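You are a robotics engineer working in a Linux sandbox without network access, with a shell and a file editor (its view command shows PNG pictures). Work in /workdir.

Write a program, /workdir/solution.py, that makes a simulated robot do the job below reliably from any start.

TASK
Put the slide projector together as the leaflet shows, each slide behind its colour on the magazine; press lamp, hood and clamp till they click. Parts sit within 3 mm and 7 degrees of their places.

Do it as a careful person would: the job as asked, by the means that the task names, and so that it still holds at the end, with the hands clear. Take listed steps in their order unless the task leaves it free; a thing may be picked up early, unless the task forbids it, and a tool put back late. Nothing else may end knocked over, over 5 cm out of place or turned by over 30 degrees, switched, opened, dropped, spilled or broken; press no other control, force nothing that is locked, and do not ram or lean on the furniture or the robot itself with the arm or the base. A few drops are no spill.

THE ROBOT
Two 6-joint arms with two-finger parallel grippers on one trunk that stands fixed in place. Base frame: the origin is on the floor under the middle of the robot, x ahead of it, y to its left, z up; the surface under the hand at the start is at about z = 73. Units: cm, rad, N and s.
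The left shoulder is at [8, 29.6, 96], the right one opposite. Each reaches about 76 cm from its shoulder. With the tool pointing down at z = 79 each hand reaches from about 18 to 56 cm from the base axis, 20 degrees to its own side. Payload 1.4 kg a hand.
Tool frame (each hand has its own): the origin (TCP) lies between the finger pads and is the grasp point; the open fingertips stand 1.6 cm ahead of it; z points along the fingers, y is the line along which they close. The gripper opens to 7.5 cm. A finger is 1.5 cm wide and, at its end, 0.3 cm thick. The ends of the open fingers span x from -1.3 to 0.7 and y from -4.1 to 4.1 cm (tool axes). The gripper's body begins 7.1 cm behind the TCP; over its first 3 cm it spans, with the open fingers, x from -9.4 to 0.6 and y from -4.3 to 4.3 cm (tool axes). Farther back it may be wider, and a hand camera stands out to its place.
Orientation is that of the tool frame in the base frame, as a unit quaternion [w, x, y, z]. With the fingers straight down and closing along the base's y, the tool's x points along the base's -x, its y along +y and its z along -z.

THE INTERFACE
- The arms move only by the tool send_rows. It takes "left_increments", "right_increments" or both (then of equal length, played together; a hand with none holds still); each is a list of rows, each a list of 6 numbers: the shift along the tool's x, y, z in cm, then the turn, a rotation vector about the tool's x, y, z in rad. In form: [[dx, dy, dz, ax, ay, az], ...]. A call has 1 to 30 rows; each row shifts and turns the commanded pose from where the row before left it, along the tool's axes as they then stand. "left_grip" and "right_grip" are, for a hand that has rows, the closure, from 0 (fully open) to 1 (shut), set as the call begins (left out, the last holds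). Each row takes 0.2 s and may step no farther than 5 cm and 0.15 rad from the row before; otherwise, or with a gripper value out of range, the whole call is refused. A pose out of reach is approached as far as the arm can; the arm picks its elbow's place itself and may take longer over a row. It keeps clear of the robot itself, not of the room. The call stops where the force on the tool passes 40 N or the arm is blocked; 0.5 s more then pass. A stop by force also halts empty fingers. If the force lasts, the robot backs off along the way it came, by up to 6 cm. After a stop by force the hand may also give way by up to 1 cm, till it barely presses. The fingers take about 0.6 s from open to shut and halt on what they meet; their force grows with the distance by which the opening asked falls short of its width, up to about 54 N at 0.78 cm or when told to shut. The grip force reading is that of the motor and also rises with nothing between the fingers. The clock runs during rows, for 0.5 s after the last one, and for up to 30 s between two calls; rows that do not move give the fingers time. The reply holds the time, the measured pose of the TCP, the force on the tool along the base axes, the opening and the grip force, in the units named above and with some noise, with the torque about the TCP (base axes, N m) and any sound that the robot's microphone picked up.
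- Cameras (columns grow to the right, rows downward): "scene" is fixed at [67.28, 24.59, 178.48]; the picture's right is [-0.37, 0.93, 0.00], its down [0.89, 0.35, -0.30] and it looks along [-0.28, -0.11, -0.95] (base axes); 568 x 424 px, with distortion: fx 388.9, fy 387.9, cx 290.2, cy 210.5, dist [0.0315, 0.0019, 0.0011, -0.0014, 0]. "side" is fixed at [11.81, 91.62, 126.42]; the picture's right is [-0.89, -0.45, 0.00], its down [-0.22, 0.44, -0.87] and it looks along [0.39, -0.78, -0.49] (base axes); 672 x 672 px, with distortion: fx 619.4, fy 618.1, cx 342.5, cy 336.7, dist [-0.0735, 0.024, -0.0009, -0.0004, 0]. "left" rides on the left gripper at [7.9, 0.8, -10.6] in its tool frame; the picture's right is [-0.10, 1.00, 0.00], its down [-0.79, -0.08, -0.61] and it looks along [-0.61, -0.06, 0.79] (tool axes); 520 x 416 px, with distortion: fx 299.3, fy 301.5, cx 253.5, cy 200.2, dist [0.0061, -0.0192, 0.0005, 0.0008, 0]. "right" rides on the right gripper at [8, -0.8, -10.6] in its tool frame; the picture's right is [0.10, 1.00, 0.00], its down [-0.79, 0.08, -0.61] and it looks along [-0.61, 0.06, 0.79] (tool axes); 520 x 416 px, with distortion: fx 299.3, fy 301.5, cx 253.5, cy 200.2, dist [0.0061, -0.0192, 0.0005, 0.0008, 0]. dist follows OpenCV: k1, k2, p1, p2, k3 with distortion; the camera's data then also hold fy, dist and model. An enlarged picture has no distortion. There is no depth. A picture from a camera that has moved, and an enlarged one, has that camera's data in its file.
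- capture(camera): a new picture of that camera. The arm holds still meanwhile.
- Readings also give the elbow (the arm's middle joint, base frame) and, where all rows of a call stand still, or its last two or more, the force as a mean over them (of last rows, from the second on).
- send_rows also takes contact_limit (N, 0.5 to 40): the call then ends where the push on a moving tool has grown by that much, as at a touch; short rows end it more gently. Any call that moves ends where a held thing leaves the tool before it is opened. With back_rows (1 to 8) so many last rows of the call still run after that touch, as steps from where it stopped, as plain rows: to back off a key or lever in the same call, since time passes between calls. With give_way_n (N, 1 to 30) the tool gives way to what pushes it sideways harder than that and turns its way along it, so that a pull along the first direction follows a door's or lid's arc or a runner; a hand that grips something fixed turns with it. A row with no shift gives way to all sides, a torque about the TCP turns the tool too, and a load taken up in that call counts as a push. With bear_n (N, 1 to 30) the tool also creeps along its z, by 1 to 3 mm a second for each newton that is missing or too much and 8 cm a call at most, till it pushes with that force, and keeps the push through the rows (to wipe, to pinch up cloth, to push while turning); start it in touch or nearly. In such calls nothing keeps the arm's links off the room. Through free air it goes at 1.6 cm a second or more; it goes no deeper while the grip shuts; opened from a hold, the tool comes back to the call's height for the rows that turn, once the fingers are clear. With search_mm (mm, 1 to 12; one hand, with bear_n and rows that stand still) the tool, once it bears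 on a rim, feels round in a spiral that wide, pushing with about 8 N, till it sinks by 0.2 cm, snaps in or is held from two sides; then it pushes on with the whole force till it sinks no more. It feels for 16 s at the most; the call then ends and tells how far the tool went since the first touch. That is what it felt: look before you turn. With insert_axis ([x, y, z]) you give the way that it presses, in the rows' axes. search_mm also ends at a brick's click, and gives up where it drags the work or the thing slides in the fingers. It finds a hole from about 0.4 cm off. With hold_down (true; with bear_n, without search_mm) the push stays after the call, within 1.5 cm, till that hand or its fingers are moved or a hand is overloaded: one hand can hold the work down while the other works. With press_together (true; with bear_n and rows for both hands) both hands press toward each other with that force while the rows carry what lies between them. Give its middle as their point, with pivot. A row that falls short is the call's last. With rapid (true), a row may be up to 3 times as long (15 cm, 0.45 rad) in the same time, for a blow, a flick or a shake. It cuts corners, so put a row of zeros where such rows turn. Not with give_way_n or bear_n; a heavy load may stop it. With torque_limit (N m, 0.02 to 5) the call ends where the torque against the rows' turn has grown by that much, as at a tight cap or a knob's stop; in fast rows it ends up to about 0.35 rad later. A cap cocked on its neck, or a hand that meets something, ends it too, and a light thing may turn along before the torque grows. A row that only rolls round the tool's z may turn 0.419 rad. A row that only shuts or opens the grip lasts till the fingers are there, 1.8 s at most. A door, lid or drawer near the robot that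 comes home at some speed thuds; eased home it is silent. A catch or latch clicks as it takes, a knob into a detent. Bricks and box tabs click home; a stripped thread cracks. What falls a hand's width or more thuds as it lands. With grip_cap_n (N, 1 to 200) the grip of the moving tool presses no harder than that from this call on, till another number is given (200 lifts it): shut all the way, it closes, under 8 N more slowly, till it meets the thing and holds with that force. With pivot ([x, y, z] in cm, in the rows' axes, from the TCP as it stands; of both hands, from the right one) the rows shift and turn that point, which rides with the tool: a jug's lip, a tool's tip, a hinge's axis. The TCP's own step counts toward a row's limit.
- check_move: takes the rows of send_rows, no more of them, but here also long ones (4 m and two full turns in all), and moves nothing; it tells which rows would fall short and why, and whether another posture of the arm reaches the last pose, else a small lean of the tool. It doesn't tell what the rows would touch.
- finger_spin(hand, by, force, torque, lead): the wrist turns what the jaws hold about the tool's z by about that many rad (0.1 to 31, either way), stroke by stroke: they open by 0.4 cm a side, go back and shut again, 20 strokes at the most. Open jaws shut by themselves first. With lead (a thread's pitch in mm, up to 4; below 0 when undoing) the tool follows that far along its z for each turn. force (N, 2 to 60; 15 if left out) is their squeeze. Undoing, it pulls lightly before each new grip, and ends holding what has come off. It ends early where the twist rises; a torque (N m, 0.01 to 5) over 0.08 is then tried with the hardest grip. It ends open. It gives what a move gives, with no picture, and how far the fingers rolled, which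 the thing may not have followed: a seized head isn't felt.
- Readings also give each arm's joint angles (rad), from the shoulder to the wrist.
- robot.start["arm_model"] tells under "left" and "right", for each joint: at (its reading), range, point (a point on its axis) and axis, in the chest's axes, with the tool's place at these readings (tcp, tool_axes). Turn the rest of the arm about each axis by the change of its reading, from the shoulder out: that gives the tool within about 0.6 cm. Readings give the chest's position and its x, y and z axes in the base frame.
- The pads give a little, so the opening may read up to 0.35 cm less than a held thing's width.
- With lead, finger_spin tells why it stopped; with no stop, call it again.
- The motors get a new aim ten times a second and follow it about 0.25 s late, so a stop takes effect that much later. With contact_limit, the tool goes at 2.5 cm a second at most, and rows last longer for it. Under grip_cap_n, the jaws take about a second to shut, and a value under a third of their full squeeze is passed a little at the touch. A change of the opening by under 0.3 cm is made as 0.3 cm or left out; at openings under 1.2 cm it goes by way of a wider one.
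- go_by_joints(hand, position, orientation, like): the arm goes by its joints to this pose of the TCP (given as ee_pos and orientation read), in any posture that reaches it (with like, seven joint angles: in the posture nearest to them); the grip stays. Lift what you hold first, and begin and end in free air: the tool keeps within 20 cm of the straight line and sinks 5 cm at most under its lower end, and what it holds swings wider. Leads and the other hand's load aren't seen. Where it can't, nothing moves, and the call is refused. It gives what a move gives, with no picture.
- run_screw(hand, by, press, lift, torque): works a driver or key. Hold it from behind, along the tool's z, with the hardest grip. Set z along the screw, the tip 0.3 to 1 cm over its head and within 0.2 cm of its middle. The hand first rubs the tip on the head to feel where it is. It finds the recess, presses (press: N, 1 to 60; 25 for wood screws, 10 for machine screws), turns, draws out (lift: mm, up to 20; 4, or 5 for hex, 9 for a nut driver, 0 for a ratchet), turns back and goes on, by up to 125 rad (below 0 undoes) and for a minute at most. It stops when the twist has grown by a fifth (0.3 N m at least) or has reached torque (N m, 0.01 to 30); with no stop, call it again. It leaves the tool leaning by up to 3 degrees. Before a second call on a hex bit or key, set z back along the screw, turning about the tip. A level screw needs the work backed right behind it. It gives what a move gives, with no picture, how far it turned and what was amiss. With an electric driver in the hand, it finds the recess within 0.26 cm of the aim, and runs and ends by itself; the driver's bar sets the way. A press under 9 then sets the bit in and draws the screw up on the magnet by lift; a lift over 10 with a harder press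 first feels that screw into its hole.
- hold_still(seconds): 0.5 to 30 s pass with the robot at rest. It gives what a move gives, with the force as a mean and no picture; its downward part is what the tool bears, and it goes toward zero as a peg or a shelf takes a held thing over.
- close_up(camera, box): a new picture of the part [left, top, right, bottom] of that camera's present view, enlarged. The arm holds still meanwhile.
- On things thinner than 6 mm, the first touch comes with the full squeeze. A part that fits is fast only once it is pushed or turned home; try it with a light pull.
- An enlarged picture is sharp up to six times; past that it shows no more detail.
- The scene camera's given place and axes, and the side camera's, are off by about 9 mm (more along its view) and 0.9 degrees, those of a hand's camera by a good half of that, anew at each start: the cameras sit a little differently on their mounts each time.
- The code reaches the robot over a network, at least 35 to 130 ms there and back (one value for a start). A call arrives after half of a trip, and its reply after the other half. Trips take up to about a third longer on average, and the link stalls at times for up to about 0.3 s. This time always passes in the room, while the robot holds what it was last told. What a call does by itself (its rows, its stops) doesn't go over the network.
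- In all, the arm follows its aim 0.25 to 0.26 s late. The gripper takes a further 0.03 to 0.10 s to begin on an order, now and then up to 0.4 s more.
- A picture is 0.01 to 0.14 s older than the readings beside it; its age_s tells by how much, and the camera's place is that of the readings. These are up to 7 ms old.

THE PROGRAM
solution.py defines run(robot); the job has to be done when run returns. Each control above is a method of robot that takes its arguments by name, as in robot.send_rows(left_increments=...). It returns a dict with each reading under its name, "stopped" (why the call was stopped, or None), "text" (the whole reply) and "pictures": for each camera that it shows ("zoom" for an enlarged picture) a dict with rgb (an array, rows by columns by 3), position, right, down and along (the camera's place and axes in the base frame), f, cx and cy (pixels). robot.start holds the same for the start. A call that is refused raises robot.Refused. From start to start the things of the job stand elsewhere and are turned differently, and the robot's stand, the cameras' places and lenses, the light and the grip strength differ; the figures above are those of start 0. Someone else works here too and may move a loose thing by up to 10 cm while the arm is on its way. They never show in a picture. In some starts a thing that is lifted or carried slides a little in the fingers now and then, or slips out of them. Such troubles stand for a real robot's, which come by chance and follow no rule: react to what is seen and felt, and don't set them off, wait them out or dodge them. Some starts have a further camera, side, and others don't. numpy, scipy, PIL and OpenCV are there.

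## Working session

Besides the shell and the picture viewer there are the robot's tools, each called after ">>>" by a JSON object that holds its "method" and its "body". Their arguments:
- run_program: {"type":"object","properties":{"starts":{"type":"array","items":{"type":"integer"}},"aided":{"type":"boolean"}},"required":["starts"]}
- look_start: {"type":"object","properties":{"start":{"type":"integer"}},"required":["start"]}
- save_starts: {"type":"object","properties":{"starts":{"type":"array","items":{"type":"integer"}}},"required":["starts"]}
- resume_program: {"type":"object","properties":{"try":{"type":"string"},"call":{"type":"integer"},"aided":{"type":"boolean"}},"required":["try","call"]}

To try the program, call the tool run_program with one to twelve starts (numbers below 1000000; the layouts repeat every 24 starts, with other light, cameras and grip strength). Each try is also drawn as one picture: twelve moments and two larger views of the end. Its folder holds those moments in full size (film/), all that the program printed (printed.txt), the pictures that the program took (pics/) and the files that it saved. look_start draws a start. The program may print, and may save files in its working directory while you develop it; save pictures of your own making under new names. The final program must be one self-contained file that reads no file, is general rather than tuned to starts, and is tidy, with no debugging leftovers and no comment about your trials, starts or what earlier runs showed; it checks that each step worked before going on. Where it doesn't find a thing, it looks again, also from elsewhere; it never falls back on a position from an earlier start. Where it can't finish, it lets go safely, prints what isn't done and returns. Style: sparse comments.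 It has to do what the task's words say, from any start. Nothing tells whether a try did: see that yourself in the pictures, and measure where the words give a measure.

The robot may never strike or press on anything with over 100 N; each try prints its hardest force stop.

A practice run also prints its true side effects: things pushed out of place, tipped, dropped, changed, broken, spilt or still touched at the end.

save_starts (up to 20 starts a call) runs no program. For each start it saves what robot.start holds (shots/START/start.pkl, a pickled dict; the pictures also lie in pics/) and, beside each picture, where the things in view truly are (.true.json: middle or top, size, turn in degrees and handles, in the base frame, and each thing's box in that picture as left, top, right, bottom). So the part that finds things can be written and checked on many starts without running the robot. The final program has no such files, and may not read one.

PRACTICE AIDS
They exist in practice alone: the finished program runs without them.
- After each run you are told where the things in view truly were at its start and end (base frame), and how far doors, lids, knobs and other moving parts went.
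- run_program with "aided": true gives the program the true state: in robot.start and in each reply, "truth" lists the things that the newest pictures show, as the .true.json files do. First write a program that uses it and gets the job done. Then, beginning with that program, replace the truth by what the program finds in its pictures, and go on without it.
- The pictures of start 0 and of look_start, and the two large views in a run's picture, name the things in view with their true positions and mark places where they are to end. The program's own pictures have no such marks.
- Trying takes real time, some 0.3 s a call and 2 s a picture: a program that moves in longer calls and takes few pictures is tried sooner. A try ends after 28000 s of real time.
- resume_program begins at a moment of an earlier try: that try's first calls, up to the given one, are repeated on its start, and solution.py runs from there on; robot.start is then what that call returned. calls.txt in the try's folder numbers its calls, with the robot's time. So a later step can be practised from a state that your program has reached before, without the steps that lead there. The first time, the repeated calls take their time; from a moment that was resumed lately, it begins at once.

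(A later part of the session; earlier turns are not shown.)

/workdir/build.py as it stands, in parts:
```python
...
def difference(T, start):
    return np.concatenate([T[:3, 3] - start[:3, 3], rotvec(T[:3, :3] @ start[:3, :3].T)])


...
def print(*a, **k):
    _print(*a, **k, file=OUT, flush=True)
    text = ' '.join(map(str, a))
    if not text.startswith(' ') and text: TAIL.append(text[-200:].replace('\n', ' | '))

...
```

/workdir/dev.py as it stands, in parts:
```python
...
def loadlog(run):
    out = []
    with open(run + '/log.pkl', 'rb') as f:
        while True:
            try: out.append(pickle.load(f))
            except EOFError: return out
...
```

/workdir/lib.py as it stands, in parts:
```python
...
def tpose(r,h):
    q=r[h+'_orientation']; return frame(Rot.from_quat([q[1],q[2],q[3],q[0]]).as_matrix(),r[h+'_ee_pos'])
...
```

>>> {"method": "run_program", "body": {"starts": [48,49,50,52,53,54,55,56,57,58,59,60]}}

```text
start 48: the program ran to its end; ended at 1403 s after 616 calls; force stops 0; side effects: none; picture: runs/022_start48/film.png
truly, at the start (base frame, cm): slide projector middle [50.5, 14.5, 77.8], turned -94.0 degrees; lamp mirror middle [39.3, 53.4, 76.3], turned -93.0 degrees; condenser middle [49.9, 51.7, 76.3], turned 49.0 degrees; heat filter middle [38.5, 38.4, 76.3], turned -93.0 degrees; condenser middle [44.2, 51.8, 76.3], turned 1.0 degrees; projection lens middle [57.4, -8.5, 76.3], turned -91.0 degrees; slide magazine middle [47.4, -12.6, 75.1], turned -91.0 degrees; green slide middle [37.4, -12.2, 76.3], turned -91.0 degrees; red slide middle [37.5, -3.2, 76.3], turned -91.0 degrees; white slide middle [37.3, -21.2, 76.3], turned -91.0 degrees; blue slide middle [37.4, -15.2, 76.3], turned -91.0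 degrees; yellow slide middle [37.5, -9.2, 76.3], turned -91.0 degrees; purple slide middle [37.4, -18.2, 76.3], turned -91.0 degrees; orange slide middle [37.5, -6.2, 76.3], turned -91.0 degrees; projector lamp middle [61.5, 29.6, 74.1], turned 106.0 degrees; lamp hood middle [58.4, 47.9, 78.1], turned -93.0 degrees
truly, at the end (base frame, cm): slide projector middle [41.5, 12.1, 77.9], turned -119.0 degrees; lamp mirror middle [50.3, 19.8, 79.4], turned -118.0 degrees; condenser middle [47.4, 14.6, 79.4], turned 61.0 degrees; heat filter middle [46.4, 12.6, 79.4], turned -119.0 degrees; condenser middle [45.2, 10.7, 79.5], turned 61.0 degrees; projection lens middle [40.7, 2.3, 79.5], turned -119.0 degrees; slide magazine middle [36.5, 12.8, 77.4], turned -119.0 degrees; green slide middle [39.0, 17.5, 79.0], turned -120.0 degrees; red slide middle [38.3, 16.2, 79.0], turned -118.0 degrees; white slide middle [37.6, 14.8, 79.0], turned -119.0 degrees; blue slide middle [36.9, 13.6, 79.0], turned -119.0 degrees; yellow slide middle [36.2, 12.2, 79.0], turned -119.0 degrees; purple slide middle [35.4, 10.9, 79.1], turned -119.0 degrees; orange slide middle [34.7, 9.6, 79.1], turned -119.0 degrees; projector lamp middle [48.9, 17.3, 79.1], turned -58.0 degrees; lamp hood middle [47.8, 15.3, 80.4], turned -119.0 degrees
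The projector is put together.
cpu 123 calls 616

start 49: the program ran to its end; ended at 1551 s after 668 calls; force stops 0; side effects: none; picture: runs/022_start49/film.png
truly, at the start (base frame, cm): slide projector middle [49.2, 12.1, 77.8], turned -98.0 degrees; lamp mirror middle [37.9, 47.2, 76.3], turned -89.0 degrees; condenser middle [46.8, 39.5, 76.3], turned 70.0 degrees; heat filter middle [38.2, 32.2, 76.3], turned -89.0 degrees; condenser middle [48.4, 54.8, 73.7], turned -66.0 degrees; projection lens middle [58.3, -3.9, 75.2], turned -157.0 degrees; slide magazine middle [49.0, -18.3, 75.1], turned -90.0 degrees; green slide middle [39.0, -18.0, 76.3], turned -90.0 degrees; red slide middle [39.0, -9.0, 76.3], turned -90.0 degrees; white slide middle [39.0, -27.0, 76.3], turned -90.0 degrees; blue slide middle [39.0, -21.0, 76.3], turned -90.0 degrees; yellow slide middle [39.0, -15.0, 76.3], turned -90.0 degrees; purple slide middle [39.0, -24.0, 76.3], turned -90.0 degrees; orange slide middle [39.0, -12.0, 76.3], turned -90.0 degrees; projector lamp middle [48.4, 29.7, 74.9], turned 92.0 degrees; lamp hood middle [59.4, 36.4, 78.1], turned -87.0 degrees
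truly, at the end (base frame, cm): slide projector middle [44.0, 10.3, 77.8], turned -119.0 degrees; lamp mirror middle [52.8, 18.1, 79.3], turned -118.0 degrees; condenser middle [49.9, 12.8, 79.3], turned 62.0 degrees; heat filter middle [48.9, 10.8, 79.3], turned -119.0 degrees; condenser middle [47.8, 8.9, 79.3], turned -118.0 degrees; projection lens middle [43.2, 0.6, 79.3], turned -119.0 degrees; slide magazine middle [38.9, 11.0, 77.3], turned -119.0 degrees; green slide middle [41.5, 15.6, 78.9], turned -119.0 degrees; red slide middle [40.7, 14.3, 78.9], turned -118.0 degrees; white slide middle [40.0, 13.0, 78.9], turned -119.0 degrees; blue slide middle [39.3, 11.7, 78.9], turned -119.0 degrees; yellow slide middle [38.6, 10.4, 78.9], turned -118.0 degrees; purple slide middle [37.9, 9.1, 78.9], turned -119.0 degrees; orange slide middle [37.1, 7.7, 78.9], turned -119.0 degrees; projector lamp middle [51.3, 15.5, 79.0], turned 119.0 degrees; lamp hood middle [50.3, 13.5, 80.3], turned -119.0 degrees
the condenser 2 is not where it was
found condenser 2[47.8 54.7 73.8] missing []
The projector is put together.
cpu 136 calls 668

start 50: the program ran to its end; ended at 1338 s after 627 calls; force stops 0; side effects: none; picture: runs/022_start50/film.png
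truly, at the start (base frame, cm): slide projector middle [46.5, -2.1, 77.8], turned -92.0 degrees; lamp mirror middle [33.0, 31.9, 76.3], turned -89.0 degrees; condenser middle [44.6, 26.5, 76.3], turned 40.0 degrees; heat filter middle [33.4, 16.9, 76.3], turned -89.0 degrees; condenser middle [39.4, 22.8, 76.3], turned -172.0 degrees; projection lens middle [53.8, -29.6, 76.3], turned -94.0 degrees; slide magazine middle [43.5, -33.1, 75.1], turned -94.0 degrees; green slide middle [33.6, -32.0, 76.3], turned -94.0 degrees; red slide middle [34.3, -23.0, 76.3], turned -94.0 degrees; white slide middle [32.9, -41.0, 76.3], turned -94.0 degrees; blue slide middle [33.4, -35.0, 76.3], turned -94.0 degrees; yellow slide middle [33.8, -29.0, 76.3], turned -94.0 degrees; purple slide middle [33.1, -38.0, 76.3], turned -94.0 degrees; orange slide middle [34.1, -26.0, 76.3], turned -94.0 degrees; projector lamp middle [30.0, 4.7, 74.1], turned -95.0 degrees; lamp hood middle [57.6, 25.6, 78.1], turned 0.0 degrees
truly, at the end (base frame, cm): slide projector middle [46.5, -2.1, 77.8], turned -92.0 degrees; lamp mirror middle [51.0, 8.7, 79.3], turned -92.0 degrees; condenser middle [50.8, 2.7, 79.3], turned 87.0 degrees; heat filter middle [50.7, 0.5, 79.3], turned -93.0 degrees; condenser middle [50.6, -1.7, 79.3], turned -93.0 degrees; projection lens middle [50.2, -11.2, 79.3], turned -93.0 degrees; slide magazine middle [41.7, -3.7, 77.3], turned -93.0 degrees; green slide middle [41.9, 1.6, 78.9], turned -93.0 degrees; red slide middle [41.9, 0.1, 78.9], turned -93.0 degrees; white slide middle [41.8, -1.4, 78.9], turned -93.0 degrees; blue slide middle [41.7, -2.9, 78.9], turned -93.0 degrees; yellow slide middle [41.6, -4.4, 78.9], turned -93.0 degrees; purple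 slide middle [41.6, -5.9, 78.9], turned -93.0 degrees; orange slide middle [41.5, -7.4, 78.9], turned -93.0 degrees; projector lamp middle [50.9, 5.8, 79.0], turned 3.0 degrees; lamp hood middle [50.8, 3.5, 80.3], turned -92.0 degrees
the condenser 1 is not where it was
found condenser 1[43.9 26.7 76.2] missing []
The projector is put together.
cpu 126 calls 627

start 52: the program ran to its end; ended at 1401 s after 614 calls; force stops 0; side effects: none; picture: runs/022_start52/film.png
truly, at the start (base frame, cm): slide projector middle [54.0, 6.6, 77.8], turned -88.0 degrees; lamp mirror middle [43.4, 42.6, 76.3], turned -94.0 degrees; condenser middle [46.7, 38.8, 76.3], turned -88.0 degrees; heat filter middle [42.4, 27.6, 76.3], turned -94.0 degrees; condenser middle [54.2, 42.0, 76.3], turned -27.0 degrees; projection lens middle [66.7, -13.3, 75.8], turned 155.0 degrees; slide magazine middle [52.6, -22.5, 75.1], turned -88.0 degrees; green slide middle [42.6, -22.5, 76.3], turned -88.0 degrees; red slide middle [42.4, -13.5, 76.3], turned -88.0 degrees; white slide middle [42.8, -31.5, 76.3], turned -88.0 degrees; blue slide middle [42.7, -25.5, 76.3], turned -88.0 degrees; yellow slide middle [42.5, -19.5, 76.3], turned -88.0 degrees; purple slide middle [42.8, -28.5, 76.3], turned -88.0 degrees; orange slide middle [42.4, -16.5, 76.3], turned -88.0 degrees; projector lamp middle [49.5, 25.1, 74.9], turned 33.0 degrees; lamp hood middle [65.3, 35.2, 78.1], turned 71.0 degrees
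truly, at the end (base frame, cm): slide projector middle [46.3, 2.9, 77.8], turned -88.0 degrees; lamp mirror middle [50.0, 14.0, 79.3], turned -88.0 degrees; condenser middle [50.2, 8.1, 79.3], turned -88.0 degrees; heat filter middle [50.3, 5.8, 79.3], turned -89.0 degrees; condenser middle [50.3, 3.6, 79.3], turned -88.0 degrees; projection lens middle [50.6, -5.9, 79.3], turned -89.0 degrees; slide magazine middle [41.5, 1.0, 77.3], turned -88.0 degrees; green slide middle [41.4, 6.3, 78.9], turned -88.0 degrees; red slide middle [41.4, 4.8, 78.9], turned -88.0 degrees; white slide middle [41.5, 3.2, 78.9], turned -89.0 degrees; blue slide middle [41.5, 1.7, 78.9], turned -88.0 degrees; yellow slide middle [41.6, 0.2, 78.9], turned -88.0 degrees; purple slide middle [41.6, -1.2, 78.9], turned -88.0 degrees; orange slide middle [41.7, -2.8, 78.9], turned -88.0 degrees; projector lamp middle [50.1, 11.1, 79.0], turned -161.0 degrees; lamp hood middle [50.1, 8.8, 80.3], turned -88.0 degrees
the right arm was held up
found missing []
The projector is put together.
cpu 122 calls 614

start 53: the program ran to its end; ended at 935 s after 487 calls; force stops 0; side effects: none; picture: runs/022_start53/film.png
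truly, at the start (base frame, cm): slide projector middle [59.3, 7.2, 77.8], turned -89.0 degrees; lamp mirror middle [49.0, 42.5, 76.3], turned -90.0 degrees; condenser middle [56.6, 34.1, 76.3], turned -4.0 degrees; heat filter middle [49.0, 27.5, 76.3], turned -90.0 degrees; condenser middle [49.2, 49.8, 73.7], turned -56.0 degrees; projection lens middle [67.8, -17.7, 76.3], turned -91.0 degrees; slide magazine middle [57.8, -21.8, 75.1], turned -91.0 degrees; green slide middle [47.8, -21.4, 76.3], turned -91.0 degrees; red slide middle [47.9, -12.4, 76.3], turned -91.0 degrees; white slide middle [47.7, -30.4, 76.3], turned -91.0 degrees; blue slide middle [47.8, -24.4, 76.3], turned -91.0 degrees; yellow slide middle [47.8, -18.4, 76.3], turned -91.0 degrees; purple slide middle [47.7, -27.4, 76.3], turned -91.0 degrees; orange slide middle [47.9, -15.4, 76.3], turned -91.0 degrees; projector lamp middle [56.0, 26.9, 74.9], turned 98.0 degrees; lamp hood middle [76.1, 38.3, 78.0], turned -128.0 degrees
truly, at the end (base frame, cm): slide projector middle [50.9, 4.0, 77.8], turned -89.0 degrees; lamp mirror middle [54.7, 15.1, 79.3], turned -89.0 degrees; condenser middle [54.7, 9.1, 79.3], turned -89.0 degrees; heat filter middle [54.9, 6.9, 79.3], turned -89.0 degrees; condenser middle [54.9, 4.7, 79.3], turned 91.0 degrees; projection lens middle [67.8, -17.7, 76.3], turned -91.0 degrees; slide magazine middle [57.8, -21.8, 75.1], turned -91.0 degrees; green slide middle [47.8, -21.4, 76.3], turned -91.0 degrees; red slide middle [47.9, -12.4, 76.3], turned -91.0 degrees; white slide middle [47.7, -30.4, 76.3], turned -91.0 degrees; blue slide middle [47.8, -24.4, 76.3], turned -91.0 degrees; yellow slide middle [47.8, -18.4, 76.3], turned -91.0 degrees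; purple slide middle [47.7, -27.4, 76.3], turned -91.0 degrees; orange slide middle [47.9, -15.4, 76.3], turned -91.0 degrees; projector lamp middle [54.7, 12.2, 79.0], turned 155.0 degrees; lamp hood middle [54.8, 9.9, 80.3], turned -88.0 degrees
the projector is not where it was
found missing []
the left arm was held up
found missing []
there is no way to take the lens
found missing []
there is no way to take the lens
found missing []
the lens could not be fitted
Not done: lens, clamp, magazine, red, orange, yellow, green, blue, purple, white
cpu 143 calls 487

start 54: the program did not end by itself; ended at 631 s after 299 calls; force stops 0; side effects: none; picture: runs/022_start54/film.png
truly, at the start (base frame, cm): slide projector middle [54.8, 7.5, 77.8], turned 162.0 degrees; lamp mirror middle [43.4, 43.1, 76.3], turned -93.0 degrees; condenser middle [57.4, 35.5, 76.3], turned 164.0 degrees; heat filter middle [42.5, 28.1, 76.3], turned -93.0 degrees; condenser middle [54.1, 48.8, 73.8], turned 87.0 degrees; projection lens middle [64.4, -18.4, 76.3], turned -90.0 degrees; slide magazine middle [56.0, -22.1, 75.1], turned -103.0 degrees; green slide middle [44.4, -22.5, 76.3], turned -90.0 degrees; red slide middle [44.4, -13.5, 76.3], turned -90.0 degrees; white slide middle [44.5, -31.5, 76.3], turned -90.0 degrees; blue slide middle [44.5, -25.5, 76.3], turned -90.0 degrees; yellow slide middle [44.4, -19.5, 76.3], turned -90.0 degrees; purple slide middle [44.5, -28.5, 76.3], turned -90.0 degrees; orange slide middle [44.4, -16.5, 76.3], turned -90.0 degrees; projector lamp middle [58.1, 24.7, 74.9], turned 71.0 degrees; lamp hood middle [66.7, 36.9, 78.1], turned -125.0 degrees
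truly, at the end (base frame, cm): slide projector middle [49.5, 3.9, 77.8], turned 161.0 degrees; lamp mirror middle [58.7, -3.4, 79.3], turned 161.0 degrees; condenser middle [53.0, -1.5, 79.3], turned 161.0 degrees; heat filter middle [42.5, 28.1, 76.3], turned -93.0 degrees; condenser middle [54.1, 48.8, 73.8], turned 87.0 degrees; projection lens middle [64.4, -18.4, 76.3], turned -90.0 degrees; slide magazine middle [56.0, -22.1, 75.1], turned -103.0 degrees; green slide middle [44.4, -22.5, 76.3], turned -90.0 degrees; red slide middle [44.4, -13.5, 76.3], turned -90.0 degrees; white slide middle [44.5, -31.5, 76.3], turned -90.0 degrees; blue slide middle [44.5, -25.5, 76.3], turned -90.0 degrees; yellow slide middle [44.4, -19.5, 76.3], turned -90.0 degrees; purple slide middle [44.5, -28.5, 76.3], turned -90.0 degrees; orange slide middle [44.4, -16.5, 76.3], turned -90.0 degrees; projector lamp middle [55.9, -2.5, 79.0], turned 116.0 degrees; lamp hood middle [66.6, 36.9, 78.1], turned -125.0 degrees

start 55: the program ran to its end; ended at 2993 s after 1379 calls; force stops 0; side effects: none; picture: runs/022_start55/film.png
truly, at the start (base frame, cm): slide projector middle [55.7, 4.2, 77.8], turned -29.0 degrees; lamp mirror middle [45.1, 42.4, 76.3], turned -92.0 degrees; condenser middle [55.6, 42.6, 76.3], turned -33.0 degrees; heat filter middle [44.5, 27.4, 76.3], turned -92.0 degrees; condenser middle [53.0, 36.5, 76.3], turned -115.0 degrees; projection lens middle [63.6, -18.9, 76.3], turned -89.0 degrees; slide magazine middle [54.5, -20.7, 75.1], turned 89.0 degrees; green slide middle [43.7, -23.1, 76.3], turned -89.0 degrees; red slide middle [43.6, -14.1, 76.3], turned -89.0 degrees; white slide middle [43.9, -32.1, 76.3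], turned -89.0 degrees; blue slide middle [43.8, -26.1, 76.3], turned -89.0 degrees; yellow slide middle [43.7, -20.1, 76.3], turned -89.0 degrees; purple slide middle [43.8, -29.1, 76.3], turned -89.0 degrees; orange slide middle [43.7, -17.1, 76.3], turned -89.0 degrees; projector lamp middle [50.1, 29.5, 74.9], turned 33.0 degrees; lamp hood middle [69.3, 36.7, 78.1], turned -28.0 degrees
truly, at the end (base frame, cm): slide projector middle [52.0, 8.7, 77.8], turned -25.0 degrees; lamp mirror middle [43.7, 16.9, 79.3], turned -25.0 degrees; condenser middle [53.2, 12.6, 79.3], turned -25.0 degrees; heat filter middle [51.2, 13.5, 79.3], turned -25.0 degrees; condenser middle [49.2, 14.4, 79.3], turned 155.0 degrees; projection lens middle [61.8, 8.6, 79.3], turned -25.0 degrees; slide magazine middle [51.7, 3.6, 77.3], turned -25.0 degrees; green slide middle [47.0, 5.8, 78.9], turned -25.0 degrees; red slide middle [48.3, 5.2, 78.9], turned -25.0 degrees; white slide middle [49.7, 4.5, 78.9], turned -25.0 degrees; blue slide middle [40.6, -9.9, 73.2], turned -1.0 degrees; yellow slide middle [52.4, 3.3, 78.9], turned -25.0 degrees; purple slide middle [53.8, 2.7, 78.9], turned -25.0 degrees; orange slide middle [55.1, 2.0, 78.9], turned -25.0 degrees; projector lamp middle [46.4, 15.7, 79.0], turned 126.0 degrees; lamp hood middle [48.5, 14.8, 80.3], turned -25.0 degrees
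the left arm was held up
found missing []
the lens slipped out of the fingers
found lens[47.6 -6.9 75.1] missing []
the left arm was held up
found missing []
the fingers met something at the clamp
found missing []
the purple could not be fitted
Not done: purple
cpu 233 calls 1379

start 56: the program ran to its end; ended at 1147 s after 571 calls; force stops 0; side effects: none; picture: runs/022_start56/film.png
truly, at the start (base frame, cm): slide projector middle [47.2, -3.9, 77.8], turned -93.0 degrees; lamp mirror middle [34.1, 33.7, 76.3], turned -89.0 degrees; condenser middle [33.1, 28.8, 76.3], turned 153.0 degrees; heat filter middle [34.3, 18.7, 76.3], turned -89.0 degrees; condenser middle [42.8, 26.6, 76.3], turned -166.0 degrees; projection lens middle [63.3, -22.3, 75.2], turned -88.0 degrees; slide magazine middle [45.0, -32.3, 75.1], turned -88.0 degrees; green slide middle [35.0, -32.3, 76.3], turned -88.0 degrees; red slide middle [34.7, -23.3, 76.3], turned -88.0 degrees; white slide middle [35.3, -41.3, 76.3], turned -88.0 degrees; blue slide middle [35.1, -35.3, 76.3], turned -88.0 degrees; yellow slide middle [34.9, -29.3, 76.3], turned -88.0 degrees; purple slide middle [35.2, -38.3, 76.3], turned -88.0 degrees; orange slide middle [34.8, -26.3, 76.3], turned -88.0 degrees; projector lamp middle [36.3, 13.7, 74.4], turned 19.0 degrees; lamp hood middle [58.2, 27.0, 78.1], turned 156.0 degrees
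truly, at the end (base frame, cm): slide projector middle [47.2, -3.9, 77.8], turned -93.0 degrees; lamp mirror middle [51.7, 6.9, 79.3], turned -93.0 degrees; condenser middle [51.2, -3.5, 79.3], turned 87.0 degrees; heat filter middle [51.4, -1.3, 79.3], turned -93.0 degrees; condenser middle [51.4, 0.9, 79.3], turned -93.0 degrees; projection lens middle [50.9, -13.0, 79.3], turned -92.0 degrees; slide magazine middle [42.3, -5.4, 77.3], turned -93.0 degrees; green slide middle [42.5, -0.1, 78.9], turned -93.0 degrees; red slide middle [42.5, -1.6, 78.9], turned -93.0 degrees; white slide middle [42.4, -3.1, 78.9], turned -93.0 degrees; blue slide middle [42.3, -4.6, 78.9], turned -93.0 degrees; yellow slide middle [42.3, -6.1, 78.9], turned -93.0 degrees; purple slide middle [42.2, -7.6, 78.9], turned -93.0 degrees; orange slide middle [42.1, -9.1, 78.9], turned -93.0 degrees; projector lamp middle [51.6, 4.0, 79.0], turned -83.0 degrees; lamp hood middle [51.5, 1.7, 80.3], turned -93.0 degrees
the condenser 2 is not where it was
found condenser 2[33.6 28.8 76.3] missing []
The projector is put together.
cpu 116 calls 571

start 57: the program ran to its end; ended at 2248 s after 953 calls; force stops 0; side effects: none; picture: runs/022_start57/film.png
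truly, at the start (base frame, cm): slide projector middle [49.0, 17.4, 77.8], turned -90.0 degrees; lamp mirror middle [39.7, 52.6, 76.3], turned -93.0 degrees; condenser middle [47.6, 55.3, 76.3], turned 28.0 degrees; heat filter middle [39.0, 37.7, 76.3], turned -93.0 degrees; condenser middle [50.7, 45.4, 76.3], turned -157.0 degrees; projection lens middle [59.2, -9.0, 76.3], turned -89.0 degrees; slide magazine middle [49.4, -13.4, 75.1], turned -89.0 degrees; green slide middle [39.4, -13.4, 76.3], turned -89.0 degrees; red slide middle [39.2, -4.4, 76.3], turned -89.0 degrees; white slide middle [39.6, -22.4, 76.3], turned -89.0 degrees; blue slide middle [39.4, -16.4, 76.3], turned -89.0 degrees; yellow slide middle [39.3, -10.4, 76.3], turned -89.0 degrees; purple slide middle [39.5, -19.4, 76.3], turned -89.0 degrees; orange slide middle [39.2, -7.4, 76.3], turned -89.0 degrees; projector lamp middle [52.1, 35.6, 74.9], turned 110.0 degrees; lamp hood middle [62.4, 46.9, 78.1], turned 40.0 degrees
truly, at the end (base frame, cm): slide projector middle [43.0, 13.2, 77.8], turned -111.0 degrees; lamp mirror middle [50.7, 22.1, 79.3], turned -111.0 degrees; condenser middle [46.9, 12.4, 79.3], turned 69.0 degrees; heat filter middle [47.8, 14.4, 79.3], turned -111.0 degrees; condenser middle [48.5, 16.5, 79.3], turned -111.0 degrees; projection lens middle [43.5, 3.4, 79.3], turned -111.0 degrees; slide magazine middle [37.9, 13.4, 77.3], turned -111.0 degrees; green slide middle [39.8, 18.4, 78.9], turned -111.0 degrees; red slide middle [39.2, 16.9, 78.9], turned -111.0 degrees; white slide middle [41.4, 21.7, 76.5], turned -111.0 degrees; blue slide middle [38.7, 15.4, 78.9], turned -111.0 degrees; yellow slide middle [37.6, 12.7, 78.9], turned -111.0 degrees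; purple slide middle [37.0, 11.3, 78.9], turned -111.0 degrees; orange slide middle [36.5, 9.9, 78.9], turned -111.0 degrees; projector lamp middle [49.6, 19.4, 79.0], turned 110.0 degrees; lamp hood middle [48.8, 17.2, 80.3], turned -111.0 degrees
found projector[43.  13.  77.8] condenser 1[50.8 45.2 76.3] missing []
the clamp slipped out of the fingers
found clamp[ 61.8 -20.4  75.1] missing []
the red is not where it was
found red[42.9 25.4 76.4] missing []
the red does not go in
the slide tray is not where it was
found missing []
the blue is nowhere to be seen
Not done: blue
cpu 182 calls 953

start 58: the program ran to its end; ended at 1845 s after 814 calls; force stops 0; side effects: none; picture: runs/022_start58/film.png
truly, at the start (base frame, cm): slide projector middle [51.1, 13.3, 77.8], turned -88.0 degrees; lamp mirror middle [39.0, 47.5, 76.3], turned -90.0 degrees; condenser middle [41.1, 50.0, 76.3], turned 94.0 degrees; heat filter middle [39.0, 32.5, 76.3], turned -90.0 degrees; condenser middle [54.2, 54.2, 73.7], turned 122.0 degrees; projection lens middle [62.4, -10.4, 76.0], turned -170.0 degrees; slide magazine middle [49.7, -19.1, 75.1], turned -95.0 degrees; green slide middle [39.8, -18.1, 76.3], turned -95.0 degrees; red slide middle [40.5, -9.1, 76.3], turned -95.0 degrees; white slide middle [39.1, -27.0, 76.3], turned -95.0 degrees; blue slide middle [39.5, -21.0, 76.3], turned -95.0 degrees; yellow slide middle [40.0, -15.1, 76.3], turned -95.0 degrees; purple slide middle [39.3, -24.0, 76.3], turned -95.0 degrees; orange slide middle [40.2, -12.1, 76.3], turned -95.0 degrees; projector lamp middle [52.2, 35.4, 74.9], turned 146.0 degrees; lamp hood middle [62.9, 41.2, 78.1], turned 19.0 degrees
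truly, at the end (base frame, cm): slide projector middle [42.3, 9.0, 77.8], turned -122.0 degrees; lamp mirror middle [51.6, 16.2, 79.3], turned -122.0 degrees; condenser middle [46.0, 7.4, 79.3], turned 58.0 degrees; heat filter middle [47.2, 9.3, 79.3], turned -122.0 degrees; condenser middle [48.4, 11.1, 79.3], turned -122.0 degrees; projection lens middle [40.9, -0.6, 79.3], turned -122.0 degrees; slide magazine middle [37.4, 10.1, 77.3], turned -122.0 degrees; green slide middle [40.2, 14.5, 78.9], turned -122.0 degrees; red slide middle [39.4, 13.2, 78.9], turned -122.0 degrees; white slide middle [38.6, 12.0, 78.9], turned -122.0 degrees; blue slide middle [37.8, 10.7, 78.9], turned -122.0 degrees; yellow slide middle [37.0, 9.4, 78.9], turned -122.0 degrees; purple slide middle [36.2, 8.2, 78.9], turned -122.0 degrees; orange slide middle [35.4, 6.9, 78.9], turned -122.0 degrees; projector lamp middle [50.0, 13.8, 79.0], turned 86.0 degrees; lamp hood middle [48.8, 11.8, 80.3], turned -122.0 degrees
found projector[46.4  9.8 77.8] condenser 1[52.7 11.4 76.7] missing []
the condenser 1 is not where it was
found condenser 1[52.9 11.5 76.8] missing []
the condenser 1 is not where it was
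found condenser 1[49.6  9.4 78.1] missing []
the condenser 1 is not where it was
found condenser 1[54.7 54.3 73.8] missing []
The projector is put together.
cpu 178 calls 814

start 59: the program ran to its end; ended at 1057 s after 456 calls; force stops 0; side effects: none; picture: runs/022_start59/film.png
truly, at the start (base frame, cm): slide projector middle [51.0, 4.7, 77.8], turned 174.0 degrees; lamp mirror middle [38.7, 38.9, 76.3], turned -92.0 degrees; condenser middle [48.3, 32.3, 76.3], turned -74.0 degrees; heat filter middle [38.3, 23.9, 76.3], turned -92.0 degrees; condenser middle [47.0, 37.6, 76.3], turned -113.0 degrees; projection lens middle [57.5, -23.3, 76.3], turned -91.0 degrees; slide magazine middle [47.4, -27.4, 75.1], turned -91.0 degrees; green slide middle [37.4, -26.9, 76.3], turned -91.0 degrees; red slide middle [37.6, -17.9, 76.3], turned -91.0 degrees; white slide middle [37.3, -35.9, 76.3], turned -91.0 degrees; blue slide middle [37.4, -29.9, 76.3], turned -91.0 degrees; yellow slide middle [37.5, -23.9, 76.3], turned -91.0 degrees; purple slide middle [37.3, -32.9, 76.3], turned -91.0 degrees; orange slide middle [37.5, -20.9, 76.3], turned -91.0 degrees; projector lamp middle [50.4, 22.4, 74.9], turned 106.0 degrees; lamp hood middle [64.5, 30.7, 78.1], turned 163.0 degrees
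truly, at the end (base frame, cm): slide projector middle [46.5, 6.0, 77.8], turned 164.0 degrees; lamp mirror middle [56.0, -0.9, 79.3], turned 164.0 degrees; condenser middle [48.3, 32.3, 76.3], turned -74.0 degrees; heat filter middle [38.2, 23.9, 76.3], turned -92.0 degrees; condenser middle [50.2, 0.8, 79.3], turned 164.0 degrees; projection lens middle [57.5, -23.3, 76.3], turned -91.0 degrees; slide magazine middle [47.4, -27.4, 75.1], turned -91.0 degrees; green slide middle [37.4, -26.9, 76.3], turned -91.0 degrees; red slide middle [37.6, -17.9, 76.3], turned -91.0 degrees; white slide middle [37.3, -35.9, 76.3], turned -91.0 degrees; blue slide middle [37.4, -29.9, 76.3], turned -91.0 degrees; yellow slide middle [37.5, -23.9, 76.3], turned -91.0 degrees; purple slide middle [37.3, -32.9, 76.3], turned -91.0 degrees; orange slide middle [37.5, -20.9, 76.3], turned -91.0 degrees; projector lamp middle [53.2, -0.1, 79.0], turned -157.0 degrees; lamp hood middle [64.5, 30.7, 78.1], turned 163.0 degrees
solution.py:2423: RuntimeWarning: invalid value encountered in arccos
  tilt = lambda st: np.degrees(np.arccos(-st.tool(m.a, m.g)[0][2, 2])) if hasattr(st, 'best') and np.isfinite(m.cost) else 0
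no click lamp
no click lamp
the condenser 2 is not where it was
found condenser 2[55.9  0.  76.8] missing []
the condenser 2 is not where it was
found condenser 2[49.3  2.1 78.1] missing []
the condenser 2 is not where it was
found condenser 2[49.3  2.2 78.1] missing []
the condenser 2 could not be fitted
Not done: condenser 2, filter, hood, lens, clamp, magazine, red, orange, yellow, green, blue, purple, white
cpu 190 calls 456

start 60: the program ran to its end; ended at 1294 s after 579 calls; force stops 0; side effects: none; picture: runs/022_start60/film.png
truly, at the start (base frame, cm): slide projector middle [46.1, 6.8, 77.8], turned -85.0 degrees; lamp mirror middle [33.5, 42.1, 76.3], turned -84.0 degrees; condenser middle [43.7, 43.1, 76.3], turned -39.0 degrees; heat filter middle [35.1, 27.2, 76.3], turned -84.0 degrees; condenser middle [41.9, 31.7, 76.3], turned -144.0 degrees; projection lens middle [57.8, -8.3, 75.2], turned 4.0 degrees; slide magazine middle [42.0, -23.7, 75.1], turned -97.0 degrees; green slide middle [32.1, -22.2, 76.3], turned -97.0 degrees; red slide middle [33.2, -13.2, 76.3], turned -97.0 degrees; white slide middle [30.9, -31.1, 76.3], turned -97.0 degrees; blue slide middle [31.7, -25.1, 76.3], turned -97.0 degrees; yellow slide middle [32.5, -19.2, 76.3], turned -97.0 degrees; purple slide middle [31.3, -28.1, 76.3], turned -97.0 degrees; orange slide middle [32.9, -16.2, 76.3], turned -97.0 degrees; projector lamp middle [47.0, 27.4, 74.9], turned 115.0 degrees; lamp hood middle [53.2, 36.6, 78.1], turned -84.0 degrees
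truly, at the end (base frame, cm): slide projector middle [46.1, 6.8, 77.8], turned -85.0 degrees; lamp mirror middle [49.2, 18.1, 79.3], turned -85.0 degrees; condenser middle [49.6, 12.2, 79.3], turned -85.0 degrees; heat filter middle [49.8, 10.0, 79.3], turned -85.0 degrees; condenser middle [50.1, 7.7, 79.3], turned -85.0 degrees; projection lens middle [50.9, -1.7, 79.3], turned -85.0 degrees; slide magazine middle [41.5, 4.6, 77.3], turned -84.0 degrees; green slide middle [41.0, 9.9, 78.9], turned -84.0 degrees; red slide middle [41.2, 8.3, 78.9], turned -84.0 degrees; white slide middle [41.3, 6.9, 78.9], turned -84.0 degrees; blue slide middle [41.5, 5.4, 78.9], turned -84.0 degrees; yellow slide middle [41.6, 3.9, 78.9], turned -84.0 degrees; purple slide middle [41.7, 2.4, 78.9], turned -84.0 degrees; orange slide middle [41.9, 0.9, 78.9], turned -84.0 degrees; projector lamp middle [49.4, 15.2, 79.0], turned 130.0 degrees; lamp hood middle [49.6, 12.9, 80.3], turned -85.0 degrees
The projector is put together.
cpu 117 calls 579
```

```bash
cd /workdir
tail -5 runs/022_start54/trace.txt | cut -c1-200; cat runs/022_start54/printed.txt | tail; for s in 48 49 57 58; do echo == $s; awk '/plan_haul/{f=1} /plan_pick/{f=0} f' runs/022_start$s/trace.txt | grep -v "^  \(approach\|close_on\)" | cut -c1-130 | grep -A12 "op=[0-9.]*/[45][0-9]\.\|plan_haul" | grep -v "^--" | awk '!(/#/ && /op=(7\.[45]|1\.[67]|4\.0)/)' | head -24; done
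```

```text
    #291 t=629.7 l n=26 [13.9, 61.78, 101.24] F[0.6, -0.9, -0.8] op=7.47/0.1 
  stock @299
  *slide tra 0.71/531/c0 d=0.01,0.0
  *optics tr 0.75/499/c1 d=0.02,0.0
  *projector 0.52/900/c1 d=0.02,0.0
== 48
  plan_haul L g=245 w=6.40 cost=0.34 skew=0 tilts 22>22 via [39.59 12.67 72.99] up [-0. -0.  1.] 0.1s
  plan_haul L g=245 w=6.40 cost=0.34 skew=0 tilts 22>22 via [39.59 12.67 72.99] up [-0. -0.  1.] 0.0s
    @28 l  *projector 0.52/900/c2 d=0.61,0.6
  plan_haul L g=245 w=6.40 cost=-0.16 skew=0 tilts 23>23 via [39.63 12.66 72.99] up [ 0. -0.  1.] 0.0s
    @30 l  *projector 0.58/900/c1 d=0.11,0.1
    #32 t=66.3 l n=2 [54.44, 11.41, 81.74] F[-4.1, 0.4, 0.3] op=6.4/54.1 
    #33 t=71.2 l n=21 [50.44, 10.75, 84.55] F[13.9, 6.0, 6.4] op=6.44/53.8 
    #34 t=72.2 l n=2 [50.11, 10.65, 84.35] F[14.8, 6.7, 5.1] op=6.4/54.5 
    #35 t=73.3 l n=2 [49.99, 10.61, 84.34] F[15.6, 8.3, 7.5] op=6.4/53.6 
    #36 t=74.4 l n=2 [48.17, 9.11, 83.86] F[14.9, 3.2, 5.4] op=6.44/54.9 
    #37 t=75.5 l n=2 [44.18, 6.95, 82.33] F[11.5, -2.4, -1.3] op=6.3/49.4 
  open_and_leave (call 37)
    #38 t=77.8 l n=8 [43.63, 7.03, 82.04] F[2.2, -0.4, 1.1] op=6.24/46.6 
    #39 t=79.1 l n=2 [43.77, 6.99, 82.09] F[-0.6, -0.2, -0.5] op=6.96/0.0 
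    #40 t=82.5 l n=14 [43.76, 7.27, 83.82] F[0.8, 0.1, 0.1] op=6.96/0.1 
    #41 t=84.0 l n=4 [43.44, 8.1, 86.77] F[-1.0, 0.0, -0.8] op=6.96/0.1 
    @42 l   slide tra 0.62/52/c1 d=0.06,0.2;  *projector 0.50/900/c24 d=2.47,25.2
    @45 l   slide tra 0.60/156/c0 d=0.27,0.3;   magazine 0.66/46/c0 d=0.01,0.0;  *projector 0.55/900/c2 d=0.12,0.1
== 49
  plan_haul L g=249 w=6.40 cost=0.26 skew=0 tilts 7>7 via [41.7  10.07 72.99] up [-0. -0.  1.] 0.1s
  plan_haul L g=249 w=6.40 cost=0.26 skew=0 tilts 7>7 via [41.7  10.07 72.99] up [-0. -0.  1.] 0.0s
    @25 l   optics tr 0.59/105/c2 d=0.40,0.4;   hood 0.64/58/c1 d=0.07,0.2;   lamp 0.59/46/c0 d=0.04,0.2;  *projector 0.53/900/c1 
  plan_haul L g=249 w=6.40 cost=-0.23 skew=0 tilts 7>7 via [41.75 10.05 72.99] up [-0. -0.  1.] 0.0s
    @27 l   optics tr 0.61/78/c0 d=0.06,0.1;  *projector 0.55/900/c1 d=0.15,0.2
    #30 t=69.3 l n=2 [52.59, 8.3, 82.15] F[-7.1, 2.0, -0.4] op=6.39/50.6 
    #31 t=73.1 l n=16 [50.44, 7.57, 83.85] F[14.5, 7.2, 4.6] op=6.42/50.6 
    #32 t=74.1 l n=2 [50.32, 7.59, 83.82] F[12.5, 7.7, 3.2] op=6.42/51.0 
    #33 t=75.1 l n=2 [50.27, 7.5, 83.84] F[15.6, 8.6, 6.0] op=6.42/50.9 
    #34 t=76.3 l n=2 [45.22, 4.11, 82.09] F[3.1, 2.0, -1.2] op=6.3/50.0 
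  open_and_leave (call 34)
    #35 t=78.1 l n=6 [45.64, 4.26, 82.16] F[0.5, 0.0, -1.2] op=6.3/50.4 
    #36 t=79.1 l n=2 [45.63, 4.26, 82.16] F[0.7, -0.2, 0.1] op=6.99/0.0 
    #37 t=82.7 l n=15 [45.62, 4.44, 83.75] F[-0.7, -0.7, -0.6] op=6.99/0.0 
    #38 t=84.1 l n=4 [45.46, 4.7, 86.76] F[0.0, -1.1, -0.8] op=6.99/0.0 
    @39 l  *projector 0.51/900/c22 d=3.25,20.8
    @42 l   slide tra 0.60/118/c0 d=0.27,0.3;   magazine 0.68/77/c0 d=0.06,0.1;  *projector 0.48/900/c0 d=0.09,0.1
== 57
  plan_haul L g=248 w=6.40 cost=0.27 skew=0 tilts 15>15 via [39.65 11.21 72.99] up [ 0. -0.  1.] 0.7s
  plan_haul L g=248 w=6.40 cost=0.27 skew=0 tilts 15>15 via [39.65 11.21 72.99] up [ 0. -0.  1.] 0.0s
    @23 l   slide tra 0.53/272/c1 d=0.39,0.2;   magazine 0.54/242/c0 d=0.04,0.1;  *projector 0.52/900/c1 d=0.13,0.2
  plan_haul L g=248 w=6.40 cost=-0.20 skew=0 tilts 15>15 via [39.79 11.16 72.99] up [ 0. -0.  1.] 0.0s
    @25 l   slide tra 0.52/260/c0 d=0.10,0.1;   magazine 0.52/230/c0 d=0.02,0.0;  *projector 0.52/900/c0 d=0.04,0.0
    #27 t=65.9 l n=2 [53.01, 15.16, 81.73] F[2.7, -1.3, 0.5] op=6.38/47.6 
    #28 t=72.3 l n=21 [47.69, 6.82, 82.37] F[1.5, -1.4, 0.1] op=0.0/24.9 stopped in row 21 (left hand): the held thing left the to
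  open_and_leave (call 28)
    #29 t=73.1 l n=1 [47.57, 6.85, 82.27] F[-0.3, -1.0, -0.3] op=0.0/25.4 
    #30 t=74.3 l n=2 [47.5, 6.87, 82.36] F[0.3, -0.2, -1.0] op=0.6/0.0 
    #31 t=78.0 l n=15 [47.09, 7.27, 84.17] F[0.0, 0.2, 0.0] op=0.6/0.1 
    #32 t=79.4 l n=4 [46.65, 7.9, 87.04] F[-0.2, 0.4, -1.1] op=0.6/0.0 
    @33 l   slide tra 0.63/201/c1 d=0.18,0.3;   magazine 0.49/177/c1 d=0.04,0.1;  *projector!! 0.10/900/c2 d=0.00,0.0
    @36 l   slide tra 0.67/60/c1 d=0.28,0.3;   optics tr 0.58/51/c0 d=0.08,0.1;  *projector!! 0.08/900/c2 d=0.00,0.0
  stock @42
== 58
  plan_haul L g=244 w=6.40 cost=0.49 skew=0 tilts 30>30 via [44.23  7.41 73.  ] up [0. 0. 1.] 1.0s
  plan_haul L g=244 w=6.40 cost=0.49 skew=0 tilts 30>30 via [44.23  7.41 73.  ] up [0. 0. 1.] 0.0s
    @26 l   slide tra 0.68/194/c0 d=0.25,0.3;   magazine 0.61/131/c0 d=0.03,0.1;   lens 0.70/87/c1 d=0.03,0.6;  *projector 0.58/90
  plan_haul L g=244 w=6.40 cost=-0.00 skew=0 tilts 30>30 via [44.24  7.4  73.  ] up [0. 0. 1.] 0.0s
    @29 l   slide tra 0.67/209/c0 d=0.28,0.3;   magazine 0.66/175/c0 d=0.02,0.1;   lens 0.75/82/c0 d=0.01,0.1;  *projector 0.62/90
    #31 t=71.2 l n=2 [55.07, 11.13, 82.05] F[-3.9, 0.5, 0.6] op=6.38/52.0 
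    #32 t=76.2 l n=20 [49.71, 5.16, 81.96] F[7.1, 2.6, -0.9] op=6.08/47.7 
    #33 t=77.7 l n=2 [44.19, 1.6, 82.07] F[-0.2, -0.9, -0.1] op=0.0/39.7 stopped in row 2 (left hand): the held thing left the too
  open_and_leave (call 33)
    #34 t=78.5 l n=1 [44.22, 1.57, 82.07] F[-0.2, 0.4, -0.3] op=0.0/40.1 
    #35 t=79.6 l n=2 [44.24, 1.56, 82.16] F[-0.6, -0.6, -0.2] op=0.59/0.1 
    #36 t=83.2 l n=15 [44.34, 2.17, 83.65] F[-1.0, 0.3, 0.3] op=0.59/0.1 
    #37 t=84.5 l n=4 [44.78, 3.15, 86.43] F[0.2, -0.3, -0.2] op=0.59/0.1 
    @40 l   magazine 0.62/163/c1 d=0.14,0.2;   clamp 0.66/37/c1 d=0.14,0.1;  *projector!! 0.07/900/c0 d=0.00,0.0
    @42 l   magazine 0.59/143/c1 d=0.30,0.3;   slide tra 0.60/46/c1 d=0.05,0.2;  *projector!! 0.07/900/c1 d=0.00,0.0
  stock @50
  *slide tra 0.69/447/c0 d=0.01,0.0
  *optics tr 0.73/434/c0 d=0.01,0.0
  plan_haul L g=249 w=6.40 cost=0.24 skew=0 tilts 7>7 via [42.6   9.79 72.99] up [-0.  0.  1.] 0.0s
  plan_haul L g=249 w=6.40 cost=0.24 skew=0 tilts 7>7 via [42.6   9.79 72.99] up [-0.  0.  1.] 0.0s
    @155 l   optics tr 0.69/84/c1 d=0.31,0.3;   condenser!! 0.35/106/c3 d=0.00,0.0;  *projector 0.62/900/c1 d=0.13,0.2
  plan_haul L g=249 w=6.40 cost=-0.26 skew=0 tilts 7>7 via [42.6  9.8 73. ] up [-0.  0.  1.] 0.0s
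    @157 l   condenser? 0.37/112/c3 d=0.00,0.0;  *projector 0.62/900/c1 d=0.11,0.1
    #159 t=333.4 l n=2 [49.14, 5.47, 82.16] F[3.5, -0.8, 0.9] op=6.38/51.9 
```

```bash
cd /workdir && python - <<'E'
from lib import *
for run,a,b in (('022_start48',32,39),('022_start49',30,36),('020_start3',137,140)):
    L=loadlog('runs/'+run); T0=tpose(L[a][2],'left'); print(run, T0[:3,:3].T.round(2).tolist())
    for i in range(a,b):
        r=L[i][2]; T=tpose(r,'left'); print(i,(T-T0)[:3,3].round(1),np.degrees(difference(T,T0)[3:]).round(1),r['left_wrist_force'],r['left_moment'])
E
for s in 52 53 54 55 59; do echo == $s; awk '/plan_haul/{f=1} /plan_pick/{f=0} f' runs/022_start$s/trace.txt | grep  "op=[0-9.]*/[45][0-9]\.\|plan_haul.*cost=-\|\*proj.*d=[1-9]" | cut -c1-110 | head -9; done
```

```text
022_start48 [[-0.03, -0.94, 0.35], [-1.0, 0.03, 0.01], [-0.02, -0.35, -0.94]]
32 [0. 0. 0.] [0. 0. 0.] [-4.1, 0.4, 0.3] [-0.07, -0.64, 0.49]
33 [-4.  -0.7  2.8] [  0.5 -16.8   1.3] [13.9, 6.0, 6.4] [0.49, 0.38, -0.72]
34 [-4.3 -0.8  2.6] [  0.6 -16.4   1.3] [14.8, 6.7, 5.1] [0.32, 0.11, -0.74]
35 [-4.4 -0.8  2.6] [  0.5 -16.4   1.2] [15.6, 8.3, 7.5] [0.47, 0.26, -0.76]
36 [-6.3 -2.3  2.1] [ -0.5 -13.5  -1.9] [14.9, 3.2, 5.4] [0.48, 0.13, -0.88]
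37 [-10.3  -4.5   0.6] [-4.6 -5.1 -4.2] [11.5, -2.4, -1.3] [0.04, 0.29, -0.46]
38 [-10.8  -4.4   0.3] [-3.9 -4.  -4.5] [2.2, -0.4, 1.1] [0.37, 0.5, -0.37]
022_start49 [[-0.18, -0.97, 0.14], [-0.98, 0.18, -0.04], [0.01, -0.14, -0.99]]
30 [0. 0. 0.] [0. 0. 0.] [-7.1, 2.0, -0.4] [-0.23, -1.07, 0.31]
31 [-2.2 -0.7  1.7] [-0.4 -9.6  0.9] [14.5, 7.2, 4.6] [0.25, 0.81, -0.67]
32 [-2.3 -0.7  1.7] [-0.2 -9.8  1.1] [12.5, 7.7, 3.2] [0.15, 0.6, -0.45]
33 [-2.3 -0.8  1.7] [-0.3 -9.9  0.9] [15.6, 8.6, 6.0] [0.31, 0.68, -0.69]
34 [-7.4 -4.2 -0.1] [-3.6 -1.4 -4.2] [3.1, 2.0, -1.2] [-0.24, -0.56, 0.06]
35 [-7. -4.  0.] [-3.7 -2.1 -3.9] [0.5, 0.0, -1.2] [0.02, 0.02, 0.05]
020_start3 [[-0.86, -0.07, -0.5], [-0.04, 1.0, -0.08], [0.5, -0.05, -0.86]]
137 [0. 0. 0.] [0. 0. 0.] [3.3, -0.1, -0.1] [-0.07, 0.43, -0.07]
138 [-12.1  -2.1  -0. ] [-0.3 -4.   1.4] [8.5, 0.6, -4.1] [-0.08, 0.05, -0.3]
139 [-12.   -1.9  -0.1] [ 0.1 -4.3  1.6] [1.6, -0.3, -3.2] [-0.07, -0.32, -0.08]
== 52
    #32 t=75.1 l n=2 [56.26, 3.37, 83.06] F[-0.5, 0.3, 0.8] op=0.79/51.5 
    #33 t=80.1 l n=22 [49.75, 0.51, 82.99] F[10.7, 7.0, -0.3] op=0.81/50.9 
    #34 t=81.2 l n=2 [48.67, -0.09, 82.94] F[11.1, 5.7, -0.1] op=0.79/51.3 
    #35 t=82.2 l n=2 [47.97, -0.51, 82.91] F[11.2, 5.4, 1.7] op=0.79/51.5 
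    #36 t=83.2 l n=2 [47.28, -0.95, 82.86] F[10.4, 5.7, 1.9] op=0.81/51.2 
    #37 t=84.4 l n=2 [46.64, -1.35, 82.79] F[9.4, 7.7, -0.3] op=0.79/51.1 
    #38 t=86.5 l n=7 [47.14, -0.84, 82.9] F[-1.1, 1.9, -0.1] op=0.79/51.0 
    @43 l   slide tra 0.62/78/c0 d=0.07,0.1;   optics tr 0.63/74/c1 d=0.11,0.2;   lens 0.67/59/c1 d=0.07,0.1; 
== 53
    #34 t=72.2 l n=2 [60.38, 3.89, 83.08] F[0.4, -1.8, 0.7] op=0.8/53.1 
    #35 t=77.2 l n=22 [53.36, 1.04, 82.97] F[10.8, 4.8, 0.0] op=0.8/53.1 
    #36 t=78.2 l n=2 [52.71, 0.67, 82.92] F[11.3, 5.4, 0.4] op=0.8/53.2 
    #37 t=79.1 l n=2 [51.97, 0.28, 82.9] F[9.7, 6.8, 0.0] op=0.8/52.8 
    #38 t=80.2 l n=2 [51.5, 0.02, 82.82] F[11.2, 7.8, -0.7] op=0.8/53.0 
    #39 t=81.1 l n=2 [50.87, -0.44, 82.79] F[8.8, 8.9, 1.4] op=0.8/53.2 
    #40 t=83.3 l n=8 [51.27, 0.23, 82.97] F[-1.1, 1.9, 1.0] op=0.8/52.7 
    @45 l   slide tra 0.58/68/c0 d=0.29,0.2;   optics tr 0.68/55/c0 d=0.17,0.2;  *projector 0.58/900/c2 d=1.35
== 54
  plan_haul L g=255 w=6.40 cost=-0.24 skew=0 tilts 15>15 via [50.23  1.37 73.  ] up [0. 0. 1.] 0.0s
    #31 t=69.7 l n=2 [50.51, 3.39, 82.65] F[1.2, -2.1, 1.0] op=6.39/53.7 
    #32 t=73.9 l n=18 [48.6, -0.18, 83.0] F[5.7, 12.0, 2.0] op=6.39/54.4 
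    #33 t=75.0 l n=2 [48.19, -0.82, 82.98] F[8.3, 10.8, 2.4] op=6.4/54.0 
    #34 t=76.2 l n=2 [47.62, -1.74, 82.93] F[10.1, 8.8, 0.0] op=6.4/54.5 
    #35 t=77.3 l n=2 [47.43, -1.98, 82.87] F[8.2, 10.9, 2.3] op=6.4/54.4  left hand out of reach, approached a
    #36 t=78.1 l n=1 [47.43, -1.98, 82.87] F[6.6, 11.0, 1.1] op=6.4/53.3 
  plan_haul L g=255 w=6.40 cost=-0.24 skew=0 tilts 15>15 via [49.61 12.88 73.  ] up [0. 0. 1.] 0.0s
    #56 t=120.2 l n=2 [47.17, -2.01, 82.67] F[1.0, -2.7, 2.3] op=6.4/54.0 
== 55
  plan_haul L g=244 w=6.40 cost=-0.04 skew=0 tilts 30>30 via [49.96  8.54 73.  ] up [ 0. -0.  1.] 0.0s
    #34 t=69.6 l n=2 [59.61, 6.27, 82.35] F[-1.1, -0.4, -0.7] op=6.41/49.9 
    #35 t=73.2 l n=15 [57.27, 8.9, 82.23] F[8.6, -7.4, 0.0] op=6.41/50.6 
    #36 t=74.2 l n=2 [56.87, 9.28, 82.14] F[9.1, -6.6, 0.2] op=6.41/49.7 
    #37 t=75.2 l n=2 [56.51, 9.66, 82.1] F[8.5, -7.7, 1.2] op=6.41/50.6 
    #38 t=76.2 l n=2 [56.43, 9.72, 82.1] F[9.3, -8.2, 0.1] op=6.41/50.2 
    #39 t=77.2 l n=2 [56.24, 9.99, 82.05] F[9.4, -8.6, 1.3] op=6.38/50.4 
    #40 t=78.2 l n=2 [56.09, 10.12, 82.02] F[9.3, -9.3, 1.6] op=6.41/50.4 
    #41 t=79.2 l n=2 [55.9, 10.33, 82.0] F[8.4, -8.2, 1.1] op=6.41/49.7 
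== 59
  plan_haul L g=255 w=6.40 cost=-0.21 skew=0 tilts 15>15 via [44.75  6.5  72.97] up [-0.  0.  1.] 0.0s
    #29 t=66.5 l n=2 [47.74, 0.98, 82.11] F[-2.4, 1.0, 0.3] op=6.41/52.6 
    #30 t=70.1 l n=15 [44.55, 1.57, 81.87] F[10.6, -5.0, 0.6] op=6.41/53.0 
    #31 t=71.1 l n=2 [44.24, 1.63, 81.8] F[9.1, -3.5, 0.4] op=6.41/52.7 
    #32 t=72.1 l n=2 [44.15, 1.63, 81.84] F[11.9, -4.9, -0.7] op=6.41/53.2 
    #33 t=73.1 l n=2 [43.53, 1.79, 81.78] F[11.4, -3.3, 2.0] op=6.41/52.9 
    #34 t=74.2 l n=2 [43.33, 1.82, 81.77] F[9.9, -2.9, -0.4] op=6.41/53.1 
    #35 t=75.2 l n=2 [43.19, 1.85, 81.82] F[14.0, -6.9, 0.5] op=6.41/53.6 
    #36 t=76.4 l n=2 [42.71, 1.94, 81.79] F[12.7, -4.9, 2.0] op=6.41/53.1 
```

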